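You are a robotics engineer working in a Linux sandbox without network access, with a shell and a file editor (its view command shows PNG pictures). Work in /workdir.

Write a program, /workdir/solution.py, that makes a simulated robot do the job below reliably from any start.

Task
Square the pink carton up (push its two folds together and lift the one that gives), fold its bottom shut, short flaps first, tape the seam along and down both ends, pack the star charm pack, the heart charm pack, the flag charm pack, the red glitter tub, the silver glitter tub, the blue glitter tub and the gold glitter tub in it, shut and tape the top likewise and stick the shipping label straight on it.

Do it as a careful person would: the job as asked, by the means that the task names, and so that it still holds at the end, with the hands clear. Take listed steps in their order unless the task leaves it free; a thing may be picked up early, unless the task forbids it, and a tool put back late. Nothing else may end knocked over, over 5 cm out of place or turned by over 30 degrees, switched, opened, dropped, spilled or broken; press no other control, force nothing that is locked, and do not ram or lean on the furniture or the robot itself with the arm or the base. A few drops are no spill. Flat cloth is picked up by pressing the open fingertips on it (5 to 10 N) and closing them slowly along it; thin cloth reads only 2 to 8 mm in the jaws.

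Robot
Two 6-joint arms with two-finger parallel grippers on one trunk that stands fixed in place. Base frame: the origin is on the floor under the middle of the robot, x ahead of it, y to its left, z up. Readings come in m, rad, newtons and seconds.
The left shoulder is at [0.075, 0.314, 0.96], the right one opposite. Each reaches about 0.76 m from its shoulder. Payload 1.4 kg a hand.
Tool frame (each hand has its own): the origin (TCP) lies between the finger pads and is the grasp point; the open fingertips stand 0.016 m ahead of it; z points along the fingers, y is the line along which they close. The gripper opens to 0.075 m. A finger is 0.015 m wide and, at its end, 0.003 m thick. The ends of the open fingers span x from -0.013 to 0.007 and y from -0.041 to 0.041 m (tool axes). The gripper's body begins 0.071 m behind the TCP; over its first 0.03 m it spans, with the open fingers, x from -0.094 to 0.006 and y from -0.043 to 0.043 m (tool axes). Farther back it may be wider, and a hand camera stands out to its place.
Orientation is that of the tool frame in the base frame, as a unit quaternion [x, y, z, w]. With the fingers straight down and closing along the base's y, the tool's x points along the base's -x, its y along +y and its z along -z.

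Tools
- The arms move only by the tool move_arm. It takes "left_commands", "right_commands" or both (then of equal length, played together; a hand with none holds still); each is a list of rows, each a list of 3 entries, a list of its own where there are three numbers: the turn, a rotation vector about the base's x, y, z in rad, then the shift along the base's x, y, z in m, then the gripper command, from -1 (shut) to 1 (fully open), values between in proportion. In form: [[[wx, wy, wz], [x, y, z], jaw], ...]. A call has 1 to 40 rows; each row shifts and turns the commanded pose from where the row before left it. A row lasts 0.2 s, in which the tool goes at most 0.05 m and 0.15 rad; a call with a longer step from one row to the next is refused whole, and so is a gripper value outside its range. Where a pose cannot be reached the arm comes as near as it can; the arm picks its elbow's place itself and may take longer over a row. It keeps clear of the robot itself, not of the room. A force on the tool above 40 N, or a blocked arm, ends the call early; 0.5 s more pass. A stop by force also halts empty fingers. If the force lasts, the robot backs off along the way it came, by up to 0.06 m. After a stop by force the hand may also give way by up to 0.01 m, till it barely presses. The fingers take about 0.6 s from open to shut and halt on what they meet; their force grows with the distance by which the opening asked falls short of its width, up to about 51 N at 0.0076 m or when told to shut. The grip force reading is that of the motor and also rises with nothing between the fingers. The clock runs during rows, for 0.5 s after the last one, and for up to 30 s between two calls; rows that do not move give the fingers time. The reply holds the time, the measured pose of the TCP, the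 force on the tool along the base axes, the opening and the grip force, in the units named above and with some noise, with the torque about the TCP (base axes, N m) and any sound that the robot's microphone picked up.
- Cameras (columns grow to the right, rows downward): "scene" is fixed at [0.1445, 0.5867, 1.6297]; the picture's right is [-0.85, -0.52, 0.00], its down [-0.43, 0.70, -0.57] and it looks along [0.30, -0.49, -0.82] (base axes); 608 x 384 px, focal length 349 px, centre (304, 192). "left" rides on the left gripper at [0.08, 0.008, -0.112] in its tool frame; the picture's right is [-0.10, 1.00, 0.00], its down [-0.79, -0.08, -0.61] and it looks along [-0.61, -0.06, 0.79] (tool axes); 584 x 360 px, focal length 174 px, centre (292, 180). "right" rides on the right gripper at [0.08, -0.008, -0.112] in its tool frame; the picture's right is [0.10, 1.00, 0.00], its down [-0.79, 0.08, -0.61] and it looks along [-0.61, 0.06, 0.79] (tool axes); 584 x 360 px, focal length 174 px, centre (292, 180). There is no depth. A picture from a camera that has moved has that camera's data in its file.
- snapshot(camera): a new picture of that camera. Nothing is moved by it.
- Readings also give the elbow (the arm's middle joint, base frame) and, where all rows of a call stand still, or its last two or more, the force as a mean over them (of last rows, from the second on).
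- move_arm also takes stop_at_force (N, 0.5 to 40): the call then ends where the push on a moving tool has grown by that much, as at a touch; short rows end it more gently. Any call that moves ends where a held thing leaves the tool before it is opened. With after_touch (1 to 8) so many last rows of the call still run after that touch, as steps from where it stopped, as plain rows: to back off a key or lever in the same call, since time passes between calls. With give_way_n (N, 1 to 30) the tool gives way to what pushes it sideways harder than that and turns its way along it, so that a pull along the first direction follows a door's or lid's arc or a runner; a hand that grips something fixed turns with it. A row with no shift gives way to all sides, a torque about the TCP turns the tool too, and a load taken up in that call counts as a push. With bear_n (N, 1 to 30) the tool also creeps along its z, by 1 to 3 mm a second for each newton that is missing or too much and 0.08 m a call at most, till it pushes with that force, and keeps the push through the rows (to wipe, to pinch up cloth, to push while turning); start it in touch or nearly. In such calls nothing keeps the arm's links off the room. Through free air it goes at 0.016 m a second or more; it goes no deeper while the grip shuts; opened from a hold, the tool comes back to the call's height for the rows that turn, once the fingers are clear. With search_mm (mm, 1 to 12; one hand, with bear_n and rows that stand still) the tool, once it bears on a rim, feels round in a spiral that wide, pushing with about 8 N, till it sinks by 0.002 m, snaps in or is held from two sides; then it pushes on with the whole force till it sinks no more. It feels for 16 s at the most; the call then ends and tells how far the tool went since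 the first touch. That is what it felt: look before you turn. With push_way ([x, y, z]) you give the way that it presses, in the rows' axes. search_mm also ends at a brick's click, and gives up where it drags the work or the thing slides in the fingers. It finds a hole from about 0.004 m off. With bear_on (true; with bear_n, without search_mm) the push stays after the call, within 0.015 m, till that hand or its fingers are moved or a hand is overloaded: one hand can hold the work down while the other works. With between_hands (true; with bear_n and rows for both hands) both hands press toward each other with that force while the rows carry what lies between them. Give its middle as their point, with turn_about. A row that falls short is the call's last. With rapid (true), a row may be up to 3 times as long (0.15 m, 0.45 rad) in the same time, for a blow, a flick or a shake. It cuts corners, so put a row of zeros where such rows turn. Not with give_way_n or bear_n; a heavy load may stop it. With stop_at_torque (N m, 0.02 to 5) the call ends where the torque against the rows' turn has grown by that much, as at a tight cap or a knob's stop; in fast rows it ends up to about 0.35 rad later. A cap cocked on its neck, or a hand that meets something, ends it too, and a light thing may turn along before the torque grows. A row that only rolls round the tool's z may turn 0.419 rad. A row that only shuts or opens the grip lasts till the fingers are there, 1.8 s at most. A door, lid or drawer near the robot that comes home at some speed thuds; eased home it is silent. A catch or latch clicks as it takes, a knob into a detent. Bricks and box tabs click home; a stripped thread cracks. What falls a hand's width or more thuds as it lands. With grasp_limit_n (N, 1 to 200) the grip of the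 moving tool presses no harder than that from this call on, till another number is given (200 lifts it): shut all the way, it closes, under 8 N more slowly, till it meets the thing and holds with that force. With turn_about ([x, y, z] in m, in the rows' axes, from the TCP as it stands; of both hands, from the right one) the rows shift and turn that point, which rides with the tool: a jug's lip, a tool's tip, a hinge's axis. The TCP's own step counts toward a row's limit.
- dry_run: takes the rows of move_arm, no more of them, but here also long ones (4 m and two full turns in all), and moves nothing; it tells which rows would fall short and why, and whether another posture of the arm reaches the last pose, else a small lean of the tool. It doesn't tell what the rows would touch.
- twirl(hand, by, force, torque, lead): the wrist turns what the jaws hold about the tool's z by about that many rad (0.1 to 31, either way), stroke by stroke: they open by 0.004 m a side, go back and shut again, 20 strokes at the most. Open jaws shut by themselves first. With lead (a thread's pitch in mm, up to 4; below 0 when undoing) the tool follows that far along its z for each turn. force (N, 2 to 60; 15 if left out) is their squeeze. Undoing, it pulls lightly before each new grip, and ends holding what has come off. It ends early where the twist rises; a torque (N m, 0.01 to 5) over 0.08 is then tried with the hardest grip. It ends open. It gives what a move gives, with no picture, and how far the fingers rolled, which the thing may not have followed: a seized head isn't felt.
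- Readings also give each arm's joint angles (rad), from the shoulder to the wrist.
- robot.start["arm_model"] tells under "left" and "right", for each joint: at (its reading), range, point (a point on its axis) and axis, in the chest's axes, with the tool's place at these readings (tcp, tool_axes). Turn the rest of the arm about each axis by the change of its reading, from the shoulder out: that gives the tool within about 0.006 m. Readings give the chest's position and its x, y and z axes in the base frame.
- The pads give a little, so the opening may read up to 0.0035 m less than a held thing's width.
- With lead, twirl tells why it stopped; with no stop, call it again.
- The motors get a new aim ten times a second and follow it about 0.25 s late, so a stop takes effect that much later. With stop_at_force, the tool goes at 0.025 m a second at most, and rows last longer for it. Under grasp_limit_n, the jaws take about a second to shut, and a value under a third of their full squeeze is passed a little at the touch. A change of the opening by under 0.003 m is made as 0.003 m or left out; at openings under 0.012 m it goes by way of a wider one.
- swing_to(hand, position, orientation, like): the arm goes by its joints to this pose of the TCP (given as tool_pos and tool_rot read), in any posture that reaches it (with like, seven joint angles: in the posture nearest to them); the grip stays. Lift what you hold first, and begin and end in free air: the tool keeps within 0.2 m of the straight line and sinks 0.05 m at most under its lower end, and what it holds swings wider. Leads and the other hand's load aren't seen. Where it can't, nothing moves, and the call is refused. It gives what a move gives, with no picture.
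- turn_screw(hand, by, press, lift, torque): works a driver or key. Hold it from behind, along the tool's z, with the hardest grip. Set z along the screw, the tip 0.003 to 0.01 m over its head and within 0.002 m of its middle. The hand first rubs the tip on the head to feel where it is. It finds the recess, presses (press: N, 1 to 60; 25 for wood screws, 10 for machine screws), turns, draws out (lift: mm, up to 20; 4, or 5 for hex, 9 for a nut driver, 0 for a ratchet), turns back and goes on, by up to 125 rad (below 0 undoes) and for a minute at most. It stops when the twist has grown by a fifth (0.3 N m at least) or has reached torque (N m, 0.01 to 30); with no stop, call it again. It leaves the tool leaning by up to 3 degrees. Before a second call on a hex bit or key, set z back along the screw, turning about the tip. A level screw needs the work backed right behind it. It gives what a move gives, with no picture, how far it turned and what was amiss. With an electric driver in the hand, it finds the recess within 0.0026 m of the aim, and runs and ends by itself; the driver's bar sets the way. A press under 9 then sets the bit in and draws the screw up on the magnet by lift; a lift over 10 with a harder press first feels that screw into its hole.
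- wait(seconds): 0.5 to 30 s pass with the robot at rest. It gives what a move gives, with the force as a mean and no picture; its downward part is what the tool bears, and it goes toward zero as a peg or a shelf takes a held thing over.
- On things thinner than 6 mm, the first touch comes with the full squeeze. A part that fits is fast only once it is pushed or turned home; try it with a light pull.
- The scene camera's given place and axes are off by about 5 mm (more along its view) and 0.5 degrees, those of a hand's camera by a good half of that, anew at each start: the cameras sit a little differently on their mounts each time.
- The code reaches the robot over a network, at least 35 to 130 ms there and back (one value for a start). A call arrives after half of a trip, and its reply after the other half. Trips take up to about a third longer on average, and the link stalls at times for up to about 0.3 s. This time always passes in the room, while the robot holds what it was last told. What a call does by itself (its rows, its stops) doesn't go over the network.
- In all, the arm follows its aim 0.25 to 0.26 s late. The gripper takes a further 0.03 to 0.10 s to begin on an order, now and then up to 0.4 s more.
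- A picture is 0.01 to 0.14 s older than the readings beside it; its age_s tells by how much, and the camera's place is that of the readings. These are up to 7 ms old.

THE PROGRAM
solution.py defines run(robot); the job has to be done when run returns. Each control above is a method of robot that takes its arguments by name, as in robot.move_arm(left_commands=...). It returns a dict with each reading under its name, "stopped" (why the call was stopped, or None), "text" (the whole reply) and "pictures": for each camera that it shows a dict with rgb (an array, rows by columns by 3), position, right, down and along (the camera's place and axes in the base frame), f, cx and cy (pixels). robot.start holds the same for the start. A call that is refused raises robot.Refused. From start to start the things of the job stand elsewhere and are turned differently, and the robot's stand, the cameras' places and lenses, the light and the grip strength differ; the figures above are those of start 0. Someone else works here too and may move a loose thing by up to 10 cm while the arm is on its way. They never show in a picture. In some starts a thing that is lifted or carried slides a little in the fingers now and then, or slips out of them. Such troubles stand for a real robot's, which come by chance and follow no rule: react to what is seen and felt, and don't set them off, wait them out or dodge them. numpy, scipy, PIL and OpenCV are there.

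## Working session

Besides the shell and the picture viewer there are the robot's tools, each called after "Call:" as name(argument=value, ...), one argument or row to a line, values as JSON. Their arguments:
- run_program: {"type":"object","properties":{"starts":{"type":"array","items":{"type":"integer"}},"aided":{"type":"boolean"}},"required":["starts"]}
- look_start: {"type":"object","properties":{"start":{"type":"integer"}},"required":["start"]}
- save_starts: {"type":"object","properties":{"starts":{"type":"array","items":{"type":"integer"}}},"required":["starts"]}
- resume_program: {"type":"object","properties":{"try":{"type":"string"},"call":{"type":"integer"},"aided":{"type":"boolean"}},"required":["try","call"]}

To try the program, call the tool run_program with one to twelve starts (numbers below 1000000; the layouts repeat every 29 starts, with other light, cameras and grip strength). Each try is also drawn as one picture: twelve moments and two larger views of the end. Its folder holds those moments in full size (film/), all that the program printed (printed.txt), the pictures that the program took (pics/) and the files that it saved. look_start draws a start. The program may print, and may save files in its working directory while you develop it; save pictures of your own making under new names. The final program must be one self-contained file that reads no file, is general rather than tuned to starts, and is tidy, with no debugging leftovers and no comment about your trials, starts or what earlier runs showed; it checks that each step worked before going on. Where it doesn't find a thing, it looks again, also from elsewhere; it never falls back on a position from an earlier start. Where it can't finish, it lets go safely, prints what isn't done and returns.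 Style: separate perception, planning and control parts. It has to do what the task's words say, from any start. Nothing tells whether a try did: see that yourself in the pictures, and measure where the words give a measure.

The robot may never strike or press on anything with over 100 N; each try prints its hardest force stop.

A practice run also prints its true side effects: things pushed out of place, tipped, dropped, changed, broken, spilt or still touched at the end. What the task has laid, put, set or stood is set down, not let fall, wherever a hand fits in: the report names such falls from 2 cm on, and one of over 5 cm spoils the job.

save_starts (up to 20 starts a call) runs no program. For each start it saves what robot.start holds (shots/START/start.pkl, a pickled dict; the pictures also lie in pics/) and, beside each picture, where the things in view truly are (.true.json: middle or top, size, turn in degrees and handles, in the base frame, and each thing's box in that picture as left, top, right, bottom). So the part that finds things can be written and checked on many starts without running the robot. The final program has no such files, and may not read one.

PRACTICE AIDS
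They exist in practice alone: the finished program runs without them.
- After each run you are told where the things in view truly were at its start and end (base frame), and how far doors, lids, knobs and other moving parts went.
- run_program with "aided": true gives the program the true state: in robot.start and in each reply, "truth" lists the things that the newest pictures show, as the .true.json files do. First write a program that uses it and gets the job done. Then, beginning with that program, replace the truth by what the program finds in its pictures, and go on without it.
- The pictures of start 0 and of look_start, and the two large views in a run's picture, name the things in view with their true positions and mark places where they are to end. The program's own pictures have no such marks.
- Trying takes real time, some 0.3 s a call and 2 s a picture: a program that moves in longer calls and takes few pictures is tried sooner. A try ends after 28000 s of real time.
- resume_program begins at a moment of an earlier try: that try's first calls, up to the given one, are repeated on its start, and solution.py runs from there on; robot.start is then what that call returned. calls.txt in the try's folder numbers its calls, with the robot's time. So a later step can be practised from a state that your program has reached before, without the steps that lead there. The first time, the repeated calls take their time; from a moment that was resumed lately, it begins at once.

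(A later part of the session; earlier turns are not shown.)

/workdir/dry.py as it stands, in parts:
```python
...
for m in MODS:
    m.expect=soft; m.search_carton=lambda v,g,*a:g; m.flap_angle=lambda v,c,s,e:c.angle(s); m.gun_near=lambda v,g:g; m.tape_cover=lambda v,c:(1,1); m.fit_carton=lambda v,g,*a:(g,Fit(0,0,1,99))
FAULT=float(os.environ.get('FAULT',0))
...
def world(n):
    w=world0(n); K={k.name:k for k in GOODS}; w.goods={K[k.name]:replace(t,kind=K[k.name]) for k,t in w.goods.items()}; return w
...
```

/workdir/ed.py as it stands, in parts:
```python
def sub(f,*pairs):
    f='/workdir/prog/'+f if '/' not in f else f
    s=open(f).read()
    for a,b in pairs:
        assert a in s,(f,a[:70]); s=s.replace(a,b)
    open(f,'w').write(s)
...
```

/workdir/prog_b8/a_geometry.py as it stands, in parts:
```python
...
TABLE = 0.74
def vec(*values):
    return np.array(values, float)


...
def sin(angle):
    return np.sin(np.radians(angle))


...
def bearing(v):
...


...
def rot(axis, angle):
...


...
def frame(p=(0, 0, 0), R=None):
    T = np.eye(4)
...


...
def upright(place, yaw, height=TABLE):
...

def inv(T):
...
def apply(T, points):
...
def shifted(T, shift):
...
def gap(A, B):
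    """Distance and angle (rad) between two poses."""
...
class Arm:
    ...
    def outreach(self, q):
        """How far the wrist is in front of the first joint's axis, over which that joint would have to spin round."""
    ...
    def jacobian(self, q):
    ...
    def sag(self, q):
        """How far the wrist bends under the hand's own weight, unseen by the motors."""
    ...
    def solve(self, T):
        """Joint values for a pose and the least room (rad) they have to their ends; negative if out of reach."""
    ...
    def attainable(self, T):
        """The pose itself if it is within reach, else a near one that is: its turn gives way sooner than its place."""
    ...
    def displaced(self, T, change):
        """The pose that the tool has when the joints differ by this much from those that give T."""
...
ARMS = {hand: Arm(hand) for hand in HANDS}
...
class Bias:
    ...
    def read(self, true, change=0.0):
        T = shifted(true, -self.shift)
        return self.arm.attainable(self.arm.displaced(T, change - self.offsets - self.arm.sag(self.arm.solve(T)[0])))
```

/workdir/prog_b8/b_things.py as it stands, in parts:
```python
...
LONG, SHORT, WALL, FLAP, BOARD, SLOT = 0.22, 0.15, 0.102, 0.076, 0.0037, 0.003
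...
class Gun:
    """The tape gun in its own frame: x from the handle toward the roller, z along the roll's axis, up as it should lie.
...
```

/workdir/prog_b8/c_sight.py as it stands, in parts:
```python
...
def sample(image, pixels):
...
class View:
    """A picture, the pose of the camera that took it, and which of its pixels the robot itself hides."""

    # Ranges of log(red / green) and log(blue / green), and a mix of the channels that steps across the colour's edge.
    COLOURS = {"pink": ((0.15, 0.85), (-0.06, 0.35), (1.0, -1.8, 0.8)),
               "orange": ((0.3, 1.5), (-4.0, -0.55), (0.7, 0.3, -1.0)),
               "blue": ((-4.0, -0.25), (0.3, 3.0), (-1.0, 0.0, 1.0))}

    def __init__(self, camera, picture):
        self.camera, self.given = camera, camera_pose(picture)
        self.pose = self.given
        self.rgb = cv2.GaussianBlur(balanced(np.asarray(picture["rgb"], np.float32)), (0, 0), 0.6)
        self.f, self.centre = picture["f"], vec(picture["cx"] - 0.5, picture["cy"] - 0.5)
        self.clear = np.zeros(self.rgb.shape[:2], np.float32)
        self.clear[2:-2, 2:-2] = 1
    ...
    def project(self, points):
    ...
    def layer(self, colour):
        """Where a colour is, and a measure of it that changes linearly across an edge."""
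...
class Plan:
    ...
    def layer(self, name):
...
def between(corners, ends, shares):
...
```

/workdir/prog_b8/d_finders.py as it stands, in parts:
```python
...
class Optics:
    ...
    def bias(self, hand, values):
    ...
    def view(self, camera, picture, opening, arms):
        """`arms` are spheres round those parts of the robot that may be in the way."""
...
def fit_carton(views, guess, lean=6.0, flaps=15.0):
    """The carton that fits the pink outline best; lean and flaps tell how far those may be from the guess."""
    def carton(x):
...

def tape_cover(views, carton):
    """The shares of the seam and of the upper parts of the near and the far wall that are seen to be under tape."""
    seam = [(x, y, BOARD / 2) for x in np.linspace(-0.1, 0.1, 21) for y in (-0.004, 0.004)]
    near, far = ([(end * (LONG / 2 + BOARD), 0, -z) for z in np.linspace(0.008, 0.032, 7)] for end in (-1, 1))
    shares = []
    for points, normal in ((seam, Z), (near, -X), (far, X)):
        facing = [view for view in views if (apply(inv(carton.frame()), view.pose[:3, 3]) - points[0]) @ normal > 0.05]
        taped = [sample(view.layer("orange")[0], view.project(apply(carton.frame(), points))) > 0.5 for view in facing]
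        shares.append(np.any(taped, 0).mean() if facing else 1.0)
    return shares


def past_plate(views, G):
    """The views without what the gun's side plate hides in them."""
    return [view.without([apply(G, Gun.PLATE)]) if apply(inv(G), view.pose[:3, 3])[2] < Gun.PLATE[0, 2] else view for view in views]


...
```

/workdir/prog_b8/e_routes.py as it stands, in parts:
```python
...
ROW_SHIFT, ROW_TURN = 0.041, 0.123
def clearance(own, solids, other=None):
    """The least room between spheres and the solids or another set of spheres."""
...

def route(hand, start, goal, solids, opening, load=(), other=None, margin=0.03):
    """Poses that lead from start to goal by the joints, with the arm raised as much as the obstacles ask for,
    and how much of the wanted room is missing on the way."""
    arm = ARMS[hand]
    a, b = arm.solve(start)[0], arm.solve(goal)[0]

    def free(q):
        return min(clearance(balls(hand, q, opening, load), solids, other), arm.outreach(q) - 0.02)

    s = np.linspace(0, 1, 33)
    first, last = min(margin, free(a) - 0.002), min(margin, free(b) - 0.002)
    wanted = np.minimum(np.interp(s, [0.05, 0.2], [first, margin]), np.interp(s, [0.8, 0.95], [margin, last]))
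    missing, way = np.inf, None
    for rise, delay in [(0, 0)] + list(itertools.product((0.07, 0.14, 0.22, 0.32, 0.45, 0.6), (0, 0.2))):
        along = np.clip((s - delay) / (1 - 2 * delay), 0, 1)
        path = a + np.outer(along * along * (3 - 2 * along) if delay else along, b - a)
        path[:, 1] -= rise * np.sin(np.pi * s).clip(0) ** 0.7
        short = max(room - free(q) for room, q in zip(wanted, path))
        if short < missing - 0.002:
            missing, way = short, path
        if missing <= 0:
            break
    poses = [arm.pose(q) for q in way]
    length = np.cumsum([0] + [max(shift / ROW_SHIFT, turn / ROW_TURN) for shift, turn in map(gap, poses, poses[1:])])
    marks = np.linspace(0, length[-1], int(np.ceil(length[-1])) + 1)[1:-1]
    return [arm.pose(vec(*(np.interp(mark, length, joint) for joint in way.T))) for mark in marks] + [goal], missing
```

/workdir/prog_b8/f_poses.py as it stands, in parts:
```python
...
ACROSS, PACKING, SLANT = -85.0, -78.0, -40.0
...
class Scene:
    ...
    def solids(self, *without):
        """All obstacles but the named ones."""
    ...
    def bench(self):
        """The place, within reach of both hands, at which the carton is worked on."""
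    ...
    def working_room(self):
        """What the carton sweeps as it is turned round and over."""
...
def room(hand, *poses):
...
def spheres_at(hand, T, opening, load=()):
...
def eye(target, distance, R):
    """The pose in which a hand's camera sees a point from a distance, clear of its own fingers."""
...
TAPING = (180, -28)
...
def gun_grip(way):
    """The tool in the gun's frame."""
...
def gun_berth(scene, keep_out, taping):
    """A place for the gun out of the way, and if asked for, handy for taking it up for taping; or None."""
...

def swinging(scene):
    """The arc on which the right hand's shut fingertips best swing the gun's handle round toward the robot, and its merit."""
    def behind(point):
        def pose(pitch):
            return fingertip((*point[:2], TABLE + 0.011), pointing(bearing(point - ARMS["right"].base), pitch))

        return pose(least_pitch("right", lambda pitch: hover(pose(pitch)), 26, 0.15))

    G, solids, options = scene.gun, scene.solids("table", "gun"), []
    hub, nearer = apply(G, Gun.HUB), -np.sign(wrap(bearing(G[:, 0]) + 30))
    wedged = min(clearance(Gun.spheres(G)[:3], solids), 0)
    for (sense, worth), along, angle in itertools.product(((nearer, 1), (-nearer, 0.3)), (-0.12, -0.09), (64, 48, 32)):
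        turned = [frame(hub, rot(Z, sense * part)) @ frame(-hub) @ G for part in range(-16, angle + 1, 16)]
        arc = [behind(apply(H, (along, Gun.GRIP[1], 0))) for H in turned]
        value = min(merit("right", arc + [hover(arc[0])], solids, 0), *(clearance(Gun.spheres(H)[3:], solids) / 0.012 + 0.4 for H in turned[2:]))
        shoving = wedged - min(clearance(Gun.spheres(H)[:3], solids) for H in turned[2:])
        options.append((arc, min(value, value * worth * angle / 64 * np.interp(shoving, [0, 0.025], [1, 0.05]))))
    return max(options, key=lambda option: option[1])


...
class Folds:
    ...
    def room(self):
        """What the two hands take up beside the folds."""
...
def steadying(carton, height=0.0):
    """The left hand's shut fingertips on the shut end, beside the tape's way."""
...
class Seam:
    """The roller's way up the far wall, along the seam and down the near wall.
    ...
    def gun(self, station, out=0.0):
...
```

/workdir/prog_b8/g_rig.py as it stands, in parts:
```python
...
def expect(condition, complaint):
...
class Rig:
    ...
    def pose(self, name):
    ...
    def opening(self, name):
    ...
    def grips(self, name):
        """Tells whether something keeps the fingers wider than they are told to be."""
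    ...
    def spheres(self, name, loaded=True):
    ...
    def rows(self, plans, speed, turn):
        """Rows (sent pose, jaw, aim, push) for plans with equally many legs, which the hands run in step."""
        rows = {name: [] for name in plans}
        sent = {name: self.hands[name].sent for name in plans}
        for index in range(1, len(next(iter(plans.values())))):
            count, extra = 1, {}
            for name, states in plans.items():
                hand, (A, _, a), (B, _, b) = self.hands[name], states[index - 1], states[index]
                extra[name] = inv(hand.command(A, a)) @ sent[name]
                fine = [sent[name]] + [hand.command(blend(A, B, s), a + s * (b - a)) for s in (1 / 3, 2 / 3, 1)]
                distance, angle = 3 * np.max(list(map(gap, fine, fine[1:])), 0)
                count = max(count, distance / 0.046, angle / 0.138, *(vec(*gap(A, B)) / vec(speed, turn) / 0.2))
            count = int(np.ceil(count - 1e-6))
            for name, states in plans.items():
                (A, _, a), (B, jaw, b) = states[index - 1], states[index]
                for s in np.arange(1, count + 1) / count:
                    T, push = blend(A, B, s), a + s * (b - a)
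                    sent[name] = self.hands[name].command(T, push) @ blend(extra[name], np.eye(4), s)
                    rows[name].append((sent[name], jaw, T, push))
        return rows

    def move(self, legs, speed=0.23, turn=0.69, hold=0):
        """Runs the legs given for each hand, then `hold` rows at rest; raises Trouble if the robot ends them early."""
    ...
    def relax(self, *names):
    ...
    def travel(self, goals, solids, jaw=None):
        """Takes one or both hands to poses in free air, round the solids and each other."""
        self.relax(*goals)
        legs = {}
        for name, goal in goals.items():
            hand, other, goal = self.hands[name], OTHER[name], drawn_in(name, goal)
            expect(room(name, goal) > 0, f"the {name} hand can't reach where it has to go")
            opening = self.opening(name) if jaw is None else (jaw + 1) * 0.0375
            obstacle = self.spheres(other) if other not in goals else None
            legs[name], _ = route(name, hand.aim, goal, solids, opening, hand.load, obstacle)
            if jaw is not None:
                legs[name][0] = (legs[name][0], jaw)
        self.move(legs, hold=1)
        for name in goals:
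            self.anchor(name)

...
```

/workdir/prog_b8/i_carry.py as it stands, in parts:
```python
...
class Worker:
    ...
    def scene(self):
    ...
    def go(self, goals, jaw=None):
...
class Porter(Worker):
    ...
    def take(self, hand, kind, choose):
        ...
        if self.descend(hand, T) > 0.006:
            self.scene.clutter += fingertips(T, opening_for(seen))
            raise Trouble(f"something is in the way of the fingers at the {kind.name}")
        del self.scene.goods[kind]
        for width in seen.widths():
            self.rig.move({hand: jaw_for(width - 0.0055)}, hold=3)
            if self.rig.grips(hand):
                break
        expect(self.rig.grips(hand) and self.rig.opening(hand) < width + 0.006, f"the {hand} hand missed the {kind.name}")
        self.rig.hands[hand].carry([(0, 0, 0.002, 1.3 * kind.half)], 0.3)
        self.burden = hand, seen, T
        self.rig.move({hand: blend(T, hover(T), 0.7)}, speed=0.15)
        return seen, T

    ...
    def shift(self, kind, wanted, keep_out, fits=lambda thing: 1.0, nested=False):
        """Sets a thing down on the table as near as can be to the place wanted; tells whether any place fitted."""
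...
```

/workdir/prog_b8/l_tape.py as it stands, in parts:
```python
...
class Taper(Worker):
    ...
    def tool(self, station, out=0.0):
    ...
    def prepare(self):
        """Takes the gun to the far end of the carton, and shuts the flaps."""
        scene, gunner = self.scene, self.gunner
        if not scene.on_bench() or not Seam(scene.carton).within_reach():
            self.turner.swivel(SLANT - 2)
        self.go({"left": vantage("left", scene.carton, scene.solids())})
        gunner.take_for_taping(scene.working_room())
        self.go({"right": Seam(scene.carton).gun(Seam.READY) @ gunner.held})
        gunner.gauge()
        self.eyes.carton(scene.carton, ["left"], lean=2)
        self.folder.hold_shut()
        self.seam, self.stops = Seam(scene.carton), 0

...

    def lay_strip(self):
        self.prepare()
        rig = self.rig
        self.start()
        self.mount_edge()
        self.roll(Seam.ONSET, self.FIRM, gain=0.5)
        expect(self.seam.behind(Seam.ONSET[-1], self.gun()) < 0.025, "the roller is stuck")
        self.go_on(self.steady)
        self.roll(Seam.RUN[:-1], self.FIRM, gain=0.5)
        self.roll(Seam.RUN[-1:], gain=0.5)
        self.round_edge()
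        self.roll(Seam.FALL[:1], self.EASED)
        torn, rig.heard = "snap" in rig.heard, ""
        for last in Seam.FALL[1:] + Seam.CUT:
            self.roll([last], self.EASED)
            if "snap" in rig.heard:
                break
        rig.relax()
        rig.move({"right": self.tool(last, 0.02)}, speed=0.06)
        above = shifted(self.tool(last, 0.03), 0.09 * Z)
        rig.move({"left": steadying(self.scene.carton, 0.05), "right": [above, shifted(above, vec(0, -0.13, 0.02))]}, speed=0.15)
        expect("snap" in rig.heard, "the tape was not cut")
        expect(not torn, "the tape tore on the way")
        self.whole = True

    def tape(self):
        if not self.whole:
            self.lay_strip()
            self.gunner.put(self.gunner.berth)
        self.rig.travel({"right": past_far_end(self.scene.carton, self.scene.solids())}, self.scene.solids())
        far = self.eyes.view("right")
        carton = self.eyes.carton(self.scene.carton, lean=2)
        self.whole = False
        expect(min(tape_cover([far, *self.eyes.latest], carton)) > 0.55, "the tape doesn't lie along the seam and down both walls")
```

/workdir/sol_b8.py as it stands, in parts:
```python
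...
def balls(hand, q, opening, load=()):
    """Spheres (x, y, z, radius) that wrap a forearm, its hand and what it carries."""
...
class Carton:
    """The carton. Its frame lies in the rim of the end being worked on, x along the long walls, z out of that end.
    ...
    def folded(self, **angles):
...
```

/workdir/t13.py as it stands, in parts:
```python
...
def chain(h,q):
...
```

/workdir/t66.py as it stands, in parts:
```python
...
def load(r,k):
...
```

```bash
cd /workdir; cat > e75.py <<'E'
from ed import *
sub('prog/a_geometry.py',
('''        return self.arm.attainable(self.arm.displaced(T, change - self.offsets - self.arm.sag(self.arm.solve(T)[0])))''',
'''        return self.arm.attainable(self.arm.displaced(T, change - self.offsets - self.arm.sag(self.arm.solve(T)[0])))

    def strain(self, read):
        """The errors of shoulder and elbow that make up the shift. They follow a change of posture only slowly."""
        q = self.arm.solve(read)[0]
        q[2] = max(q[2], 0.55)
        J = self.arm.jacobian(q)
        return (J.T @ np.linalg.solve(J @ J.T + 1e-4 * np.eye(6), np.r_[self.shift, 0, 0, 0]))[:3]'''))
sub('prog/g_rig.py',
('''                count = max(count, distance / 0.046, angle / 0.138, *(vec(*gap(A, B)) / vec(speed, turn) / 0.2))''',
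'''                strain = abs(hand.bias.strain(fine[-1]) - hand.bias.strain(fine[0])).max()
                count = max(count, distance / 0.046, angle / 0.138, strain / 0.028, *(vec(*gap(A, B)) / vec(speed, turn) / 0.2))'''),
('''            legs[name], _ = route(name, hand.aim, goal, solids, opening, hand.load, obstacle)''',
'''            legs[name] = route(name, hand.aim, goal, solids, opening, hand.load, hand.balance if hand.weight > 1 else None, obstacle)'''))
between('prog/e_routes.py','def route(',None,'''def low_paths(arm, start, goal, balance, s):
    """Joint paths on which a load's centre of mass goes along a straight line, and then along ever higher arcs."""
    a, b = arm.solve(start)[0], arm.solve(goal)[0]
    line = np.outer(1 - s, apply(start, balance)) + np.outer(s, apply(goal, balance))
    poses = [shifted(T, p - apply(T, balance)) for T, p in zip(map(arm.pose, a + np.outer(s, b - a)), line)]
    for rise in np.arange(0, 0.17, 0.02):
        path, rooms = zip(*(arm.solve(shifted(T, rise * share * Z)) for T, share in zip(poses, arch(s))))
        if min(rooms) > min(0.15, rooms[0] - 0.02, rooms[-1] - 0.02):
            yield np.array(path)


def raised_paths(arm, start, goal, s):
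    """Joint paths that are straight, and then have the arm raised ever more."""
    a, b = arm.solve(start)[0], arm.solve(goal)[0]
    for rise, delay in [(0, 0)] + list(itertools.product((0.07, 0.14, 0.22, 0.32, 0.45, 0.6), (0, 0.2))):
        along = np.clip((s - delay) / (1 - 2 * delay), 0, 1)
        path = a + np.outer(along * along * (3 - 2 * along) if delay else along, b - a)
        path[:, 1] -= rise * arch(s)
        yield path


def arch(s):
    return np.sin(np.pi * s).clip(0) ** 0.7


def route(hand, start, goal, solids, opening, load=(), balance=None, other=None, margin=0.03):
    """Poses that lead from start to goal, no higher than the obstacles ask for; `balance` is the centre of a heavy load."""
    def free(q):
        return min(clearance(balls(hand, q, opening, load), solids, other), arm.outreach(q) - 0.02)

    arm, s = ARMS[hand], np.linspace(0, 1, 33)
    first, last = (min(margin, free(arm.solve(T)[0]) - 0.002) for T in (start, goal))
    wanted = np.minimum(np.interp(s, [0.05, 0.2], [first, margin]), np.interp(s, [0.8, 0.95], [margin, last]))
    missing, way = np.inf, None
    for path in itertools.chain([] if balance is None else low_paths(arm, start, goal, balance, s), raised_paths(arm, start, goal, s)):
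        short = max(room - free(q) for room, q in zip(wanted, path))
        if short < missing - 0.002:
            missing, way = short, path
        if missing <= 0:
            break
    poses = [arm.pose(q) for q in way]
    length = np.cumsum([0] + [max(shift / ROW_SHIFT, turn / ROW_TURN) for shift, turn in map(gap, poses, poses[1:])])
    marks = np.linspace(0, length[-1], int(np.ceil(length[-1])) + 1)[1:-1]
    return [arm.pose(vec(*(np.interp(mark, length, joint) for joint in way.T))) for mark in marks] + [goal]
''')
sub('prog/f_poses.py',
('''def swinging(scene):''','''def erecting(scene, lying, upright_gun, held):
    """The hand's pose, low over the free table near where the gun lies, in which it has turned the gun upright."""
    base, (here, there) = ARMS["right"].base, (apply(G, Gun.BALANCE) for G in (lying, upright_gun))
    options = []
    for share, height in itertools.product((0.15, 0.3, 0.0, 0.45), (0.045, 0.08)):
        place = here + share * (there - here)
        G = frame(R=rot(Z, bearing(place - base) - bearing(there - base))) @ upright_gun
        options.append(shifted(G, vec(*(place - apply(G, Gun.BALANCE))[:2], TABLE + height - apply(G, Gun.HULL)[:, 2].min())) @ held)
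    return max(options, key=lambda T: min(room("right", T) / 8, clearance(spheres_at("right", T, 0, Gun.spheres(inv(held))), scene.solids()), 0.025))


def swinging(scene):'''))
sub('prog/l_tape.py',
('''        self.go({"right": Seam(scene.carton).gun(Seam.READY) @ gunner.held})
''','''        ready = Seam(scene.carton).gun(Seam.READY)
        self.go({"right": erecting(scene, gunner.berth, ready, gunner.held)})
        self.go({"right": ready @ gunner.held})
'''),
('''        rig.relax()
        rig.move({"right": self.tool(last, 0.02)}, speed=0.06)
        above = shifted(self.tool(last, 0.03), 0.09 * Z)
        rig.move({"left": steadying(self.scene.carton, 0.05), "right": [above, shifted(above, vec(0, -0.13, 0.02))]}, speed=0.15)
        expect("snap" in rig.heard, "the tape was not cut")
        expect(not torn, "the tape tore on the way")
        self.whole = True
''','''        try:
            self.lift_off(last)
        finally:
            self.whole = "snap" in rig.heard and not torn
        expect(self.whole, "the tape tore on the way" if torn else "the tape was not cut")
'''),
('''    def lay_strip(self):''','''    def lift_off(self, station):
        self.rig.relax()
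        self.rig.move({"right": self.tool(station, 0.02)}, speed=0.06)
        above = shifted(self.tool(station, 0.03), 0.09 * Z)
        self.rig.move({"left": steadying(self.scene.carton, 0.05), "right": [above, shifted(above, vec(0, -0.13, 0.02))]}, speed=0.15)

    def lay_strip(self):'''),
('''        expect(min(tape_cover([far, *self.eyes.latest], carton)) > 0.55, "the tape doesn't lie along the seam and down both walls")''',
'''        sights = [(far, fit_carton([far], carton, 0, 1)[0]), *((view, carton) for view in (far, *self.eyes.latest))]
        expect(min(tape_cover(sights)) > 0.55, "the tape doesn't lie along the seam and down both walls")'''))
between('prog/d_finders.py','def tape_cover(','def past_plate(','''def tape_cover(sights):
    """The shares of the seam and of the upper parts of the near and the far wall that are seen to be under tape.

    A sight is a view and the carton as it stands in that view.
    """
    seam = [(x, y, BOARD / 2) for x in np.linspace(-0.1, 0.1, 21) for y in (-0.004, 0.004)]
    near, far = ([(end * (LONG / 2 + BOARD), 0, -z) for z in np.linspace(0.008, 0.032, 7)] for end in (-1, 1))
    shares = []
    for points, normal in ((seam, Z), (near, -X), (far, X)):
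        taped = [sample(view.layer("tape")[0], view.project(apply(carton.frame(), points))) > 0.5 for view, carton in sights
                 if (apply(inv(carton.frame()), view.pose[:3, 3]) - points[0]) @ normal > 0.05]
        shares.append(np.any(taped, 0).mean() if taped else 1.0)
    return shares


''')
sub('prog/c_sight.py',('''               "blue": ((-4.0, -0.25)''','''               "tape": ((0.2, 1.5), (-4.0, -0.25), (0.7, 0.3, -1.0)),
               "blue": ((-4.0, -0.25)'''))
sub('prog/i_carry.py',
('''        expect(self.rig.grips(hand) and self.rig.opening(hand) < width + 0.006, f"the {hand} hand missed the {kind.name}")
''','''        expect(self.rig.grips(hand) and self.rig.opening(hand) < 0.058, f"the {hand} hand missed the {kind.name}")
        seen = replace(seen, fallen=seen.fallen or self.rig.opening(hand) > width + 0.006)
'''))
E
python3 e75.py; sed -i 's/m.tape_cover=lambda v,c:(1,1)/m.tape_cover=lambda v:(1,1)/' dry.py; grep -n "route(" prog/*.py; cat ed.py
cat > t85.py <<'E'
from dry import *
def show(P,held):
    for i,T in enumerate(P):
        g=T@inv(held)
        if i%3==0 or i==len(P)-1: print(i+1,'com',apply(g,Gun.BALANCE),'roller',apply(g,Gun.ROLLER),'low',(apply(g,Gun.HULL)[:,2].min()-TABLE).round(3),'room',round(room('right',T),2))
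for n in map(int,sys.argv[1:]):
  for fl in (False,True):
    sc=world(n); 
    sc.carton=Carton(sc.bench(),SLANT-2,floored=fl).folded(near=80,far=80,left=60,right=60); sc.goods={}
    G=gun_berth(sc,sc.working_room(),True); sc.gun=None
    held=gun_grip(TAPING); load=Gun.spheres(inv(held)); bal=apply(inv(held),Gun.BALANCE)
    R=Seam(sc.carton).gun(Seam.READY)
    A=shifted(G@held,0.04*Z); B=R@held; S=erecting(sc,G,R,held)
    print(n,fl,'front',round(sc.front,3),'berth',apply(G,Gun.BALANCE))
    t=time.time(); P=route('right',A,S,sc.solids(),0.023,load,bal); Q=route('right',S,B,sc.solids(),0.023,load,bal); print(time.time()-t)
    if not fl: show(P,held)
    show(Q,held)
    E=shifted(Seam(sc.carton).gun(Seam.CUT[2],0.03)@held,vec(0,-0.13,0.11))
    if not fl: print('back'); show(route('right',E,A,sc.solids(),0.023,load,bal),held)
E
OMP_NUM_THREADS=1 python3 t85.py 128 137
```

```text
prog/e_routes.py:47:def route(hand, start, goal, solids, opening, load=(), balance=None, other=None, margin=0.03):
prog/g_rig.py:219:            legs[name] = route(name, hand.aim, goal, solids, opening, hand.load, hand.balance if hand.weight > 1 else None, obstacle)
def sub(f,*pairs):
    f='/workdir/prog/'+f if '/' not in f else f
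    s=open(f).read()
    for a,b in pairs:
        assert a in s,(f,a[:70]); s=s.replace(a,b)
    open(f,'w').write(s)
def between(f,a,b,new):
    f='/workdir/prog/'+f if '/' not in f else f
    s=open(f).read(); i=s.index(a); j=s.index(b,i+1) if b else len(s)
    open(f,'w').write(s[:i]+new+s[j:])
128 False front 0.286 berth [ 0.501 -0.563  0.769]
0.05202126502990723
1 com [ 0.502 -0.561  0.818] roller [ 0.625 -0.538  0.822] low 0.046 room 0.47
4 com [ 0.503 -0.557  0.837] roller [ 0.613 -0.499  0.849] low 0.051 room 0.63
7 com [ 0.505 -0.552  0.853] roller [ 0.593 -0.465  0.864] low 0.056 room 0.5
10 com [ 0.506 -0.548  0.868] roller [ 0.568 -0.439  0.867] low 0.063 room 0.36
13 com [ 0.508 -0.543  0.882] roller [ 0.541 -0.425  0.86 ] low 0.071 room 0.37
16 com [ 0.51  -0.539  0.893] roller [ 0.518 -0.423  0.846] low 0.081 room 0.54
19 com [ 0.511 -0.534  0.903] roller [ 0.502 -0.434  0.829] low 0.072 room 0.78
22 com [ 0.513 -0.53   0.911] roller [ 0.495 -0.455  0.812] low 0.059 room 0.9
25 com [ 0.514 -0.525  0.917] roller [ 0.5   -0.484  0.8  ] low 0.05 room 0.88
27 com [ 0.515 -0.522  0.919] roller [ 0.508 -0.504  0.795] low 0.045 room 0.86
1 com [ 0.527 -0.489  0.936] roller [ 0.519 -0.472  0.812] low 0.062 room 0.86
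4 com [ 0.561 -0.39   0.989] roller [ 0.55  -0.375  0.865] low 0.115 room 0.87
7 com [ 0.596 -0.291  1.042] roller [ 0.581 -0.278  0.918] low 0.168 room 0.86
back
1 com [ 0.332 -0.202  1.118] roller [ 0.337 -0.19   0.993] low 0.241 room 0.8
4 com [ 0.321 -0.221  1.143] roller [ 0.326 -0.175  1.027] low 0.272 room 0.79
7 com [ 0.327 -0.228  1.156] roller [ 0.335 -0.154  1.055] low 0.3 room 0.78
10 com [ 0.352 -0.237  1.159] roller [ 0.367 -0.141  1.081] low 0.327 room 0.76
13 com [ 0.391 -0.257  1.153] roller [ 0.418 -0.148  1.099] low 0.345 room 0.75
16 com [ 0.436 -0.294  1.135] roller [ 0.481 -0.181  1.105] low 0.323 room 0.74
19 com [ 0.477 -0.345  1.103] roller [ 0.543 -0.239  1.094] low 0.291 room 0.73
22 com [ 0.508 -0.407  1.056] roller [ 0.595 -0.318  1.062] low 0.248 room 0.73
25 com [ 0.524 -0.472  0.993] roller [ 0.63  -0.407  1.007] low 0.194 room 0.64
28 com [ 0.522 -0.53   0.912] roller [ 0.641 -0.494  0.923] low 0.127 room 0.49
31 com [ 0.501 -0.563  0.809] roller [ 0.626 -0.551  0.809] low 0.04 room 0.37
128 True front 0.286 berth [ 0.501 -0.563  0.769]
0.05012369155883789
1 com [ 0.529 -0.484  0.927] roller [ 0.52  -0.467  0.803] low 0.053 room 0.86
4 com [ 0.569 -0.368  0.951] roller [ 0.557 -0.354  0.827] low 0.077 room 0.87
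6 com [ 0.596 -0.291  0.967] roller [ 0.581 -0.278  0.844] low 0.094 room 0.86
137 False front 0.374 berth [ 0.564 -0.557  0.769]
0.07701778411865234
1 com [ 0.565 -0.55   0.83 ] roller [ 0.686 -0.518  0.835] low 0.057 room 0.43
4 com [ 0.56  -0.522  0.868] roller [ 0.667 -0.459  0.883] low 0.081 room 0.55
7 com [ 0.548 -0.499  0.892] roller [ 0.634 -0.409  0.904] low 0.092 room 0.64
10 com [ 0.536 -0.484  0.904] roller [ 0.596 -0.374  0.903] low 0.096 room 0.73
13 com [ 0.526 -0.478  0.908] roller [ 0.56  -0.36   0.885] low 0.096 room 0.83
16 com [ 0.523 -0.482  0.908] roller [ 0.534 -0.367  0.859] low 0.096 room 0.92
19 com [ 0.527 -0.492  0.908] roller [ 0.522 -0.393  0.832] low 0.077 room 0.93
22 com [ 0.54  -0.504  0.912] roller [ 0.526 -0.43   0.811] low 0.06 room 0.91
25 com [ 0.559 -0.514  0.919] roller [ 0.547 -0.473  0.802] low 0.052 room 0.88
27 com [ 0.575 -0.517  0.919] roller [ 0.567 -0.5    0.795] low 0.045 room 0.87
1 com [ 0.584 -0.485  0.936] roller [ 0.575 -0.468  0.812] low 0.062 room 0.87
4 com [ 0.612 -0.388  0.989] roller [ 0.6   -0.373  0.865] low 0.115 room 0.87
7 com [ 0.64  -0.291  1.042] roller [ 0.625 -0.278  0.918] low 0.168 room 0.63
back
1 com [ 0.371 -0.199  1.131] roller [ 0.383 -0.194  1.007] low 0.254 room 0.88
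4 com [ 0.358 -0.215  1.158] roller [ 0.369 -0.187  1.037] low 0.282 room 0.84
7 com [ 0.379 -0.22   1.138] roller [ 0.373 -0.168  1.025] low 0.272 room 0.79
10 com [ 0.406 -0.229  1.12 ] roller [ 0.393 -0.151  1.023] low 0.273 room 0.75
13 com [ 0.438 -0.244  1.105] roller [ 0.43  -0.144  1.03 ] low 0.277 room 0.7
16 com [ 0.473 -0.27   1.09 ] roller [ 0.482 -0.156  1.04 ] low 0.278 room 0.66
19 com [ 0.509 -0.309  1.074] roller [ 0.543 -0.191  1.048] low 0.262 room 0.61
22 com [ 0.542 -0.361  1.054] roller [ 0.604 -0.253  1.049] low 0.244 room 0.57
25 com [ 0.568 -0.426  1.026] roller [ 0.656 -0.338  1.036] low 0.223 room 0.53
28 com [ 0.581 -0.5    0.988] roller [ 0.69  -0.443  1.005] low 0.195 room 0.49
31 com [ 0.578 -0.572  0.926] roller [ 0.7   -0.548  0.94 ] low 0.145 room 0.35
34 com [ 0.564 -0.557  0.809] roller [ 0.687 -0.535  0.809] low 0.04 room 0.35
137 True front 0.374 berth [ 0.564 -0.557  0.769]
0.07915282249450684
1 com [ 0.586 -0.48   0.927] roller [ 0.577 -0.463  0.803] low 0.053 room 0.87
4 com [ 0.618 -0.367  0.951] roller [ 0.606 -0.352  0.827] low 0.077 room 0.87
6 com [ 0.64  -0.291  0.967] roller [ 0.625 -0.278  0.844] low 0.094 room 0.87
```

```bash
cd /workdir && ls && wc -l prog/*.py
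```

```text
__pycache__
build.py
calib.pkl
calib.py
calib2.py
calib3.py
cks.py
corr.pkl
dev.py
dry.py
dry_more.py
e1.py
e2.py
e3.py
e4.py
e5.py
e70.py
e71.py
e72.py
e73.py
e74.py
e75.py
ed.py
edges.pkl
evh.py
evp.py
evt.py
fa.py
fa2.py
fa3.py
fake.py
fake2.py
fin.py
fk.py
gd.py
gh.py
gi.py
gt.py
gv.py
lay.py
mont.py
pics
plan_view.py
poses.pkl
pp.sh
pr.sh
probe_gun.py
prog
prog_b1
prog_b2
prog_b3
prog_b4
prog_b5
prog_b6
prog_b7
prog_b8
pv.py
rect.py
replay.py
rs.py
rs2.py
runs
rw.py
seg.sh
sh.py
shots
show.py
sol_b6.py
sol_b8.py
solution.py
src
start0
stray.py
stub.py
t1.py
t10.py
t11.py
t12.py
t13.py
t14.py
t15.py
t16.py
t17.py
t18.py
t19.py
t2.py
t20.py
t21.py
t22.py
t23.py
t24.py
t25.py
t26.py
t27.py
t28.py
t29.py
t2b.py
t3.py
t30.py
t31.py
t32.py
t33.py
t34.py
t35.py
t36.py
t37.py
t38.py
t39.py
t4.py
t40.py
t41.py
t42.py
t43.py
t44.py
t45.py
t46.py
t47.py
t48.py
t5.py
t50.py
t51.py
t52.py
t5b.py
t6.py
t60.py
t61.py
t62.py
t63.py
t64.py
t65.py
t66.py
t67.py
t68.py
t69.py
t7.py
t70.py
t71.py
t8.py
t80.py
t81.py
t82.py
t83.py
t84.py
t85.py
t86.py
t9.py
tl.sh
top.py
tp.py
tr.sh
tv.py
tw.sh
up.py
v
v2.py
vk.py
vv.py
vw.py
worlds.pkl
worlds_old.pkl
worlds_pre.pkl
   247 prog/a_geometry.py
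   244 prog/b_things.py
   285 prog/c_sight.py
   290 prog/d_finders.py
    65 prog/e_routes.py
   749 prog/f_poses.py
   227 prog/g_rig.py
   197 prog/h_eyes.py
   352 prog/i_carry.py
   222 prog/j_folds.py
    76 prog/k_turn.py
   158 prog/l_tape.py
    70 prog/m_pack.py
    76 prog/n_label.py
   115 prog/z_job.py
  3373 total
```

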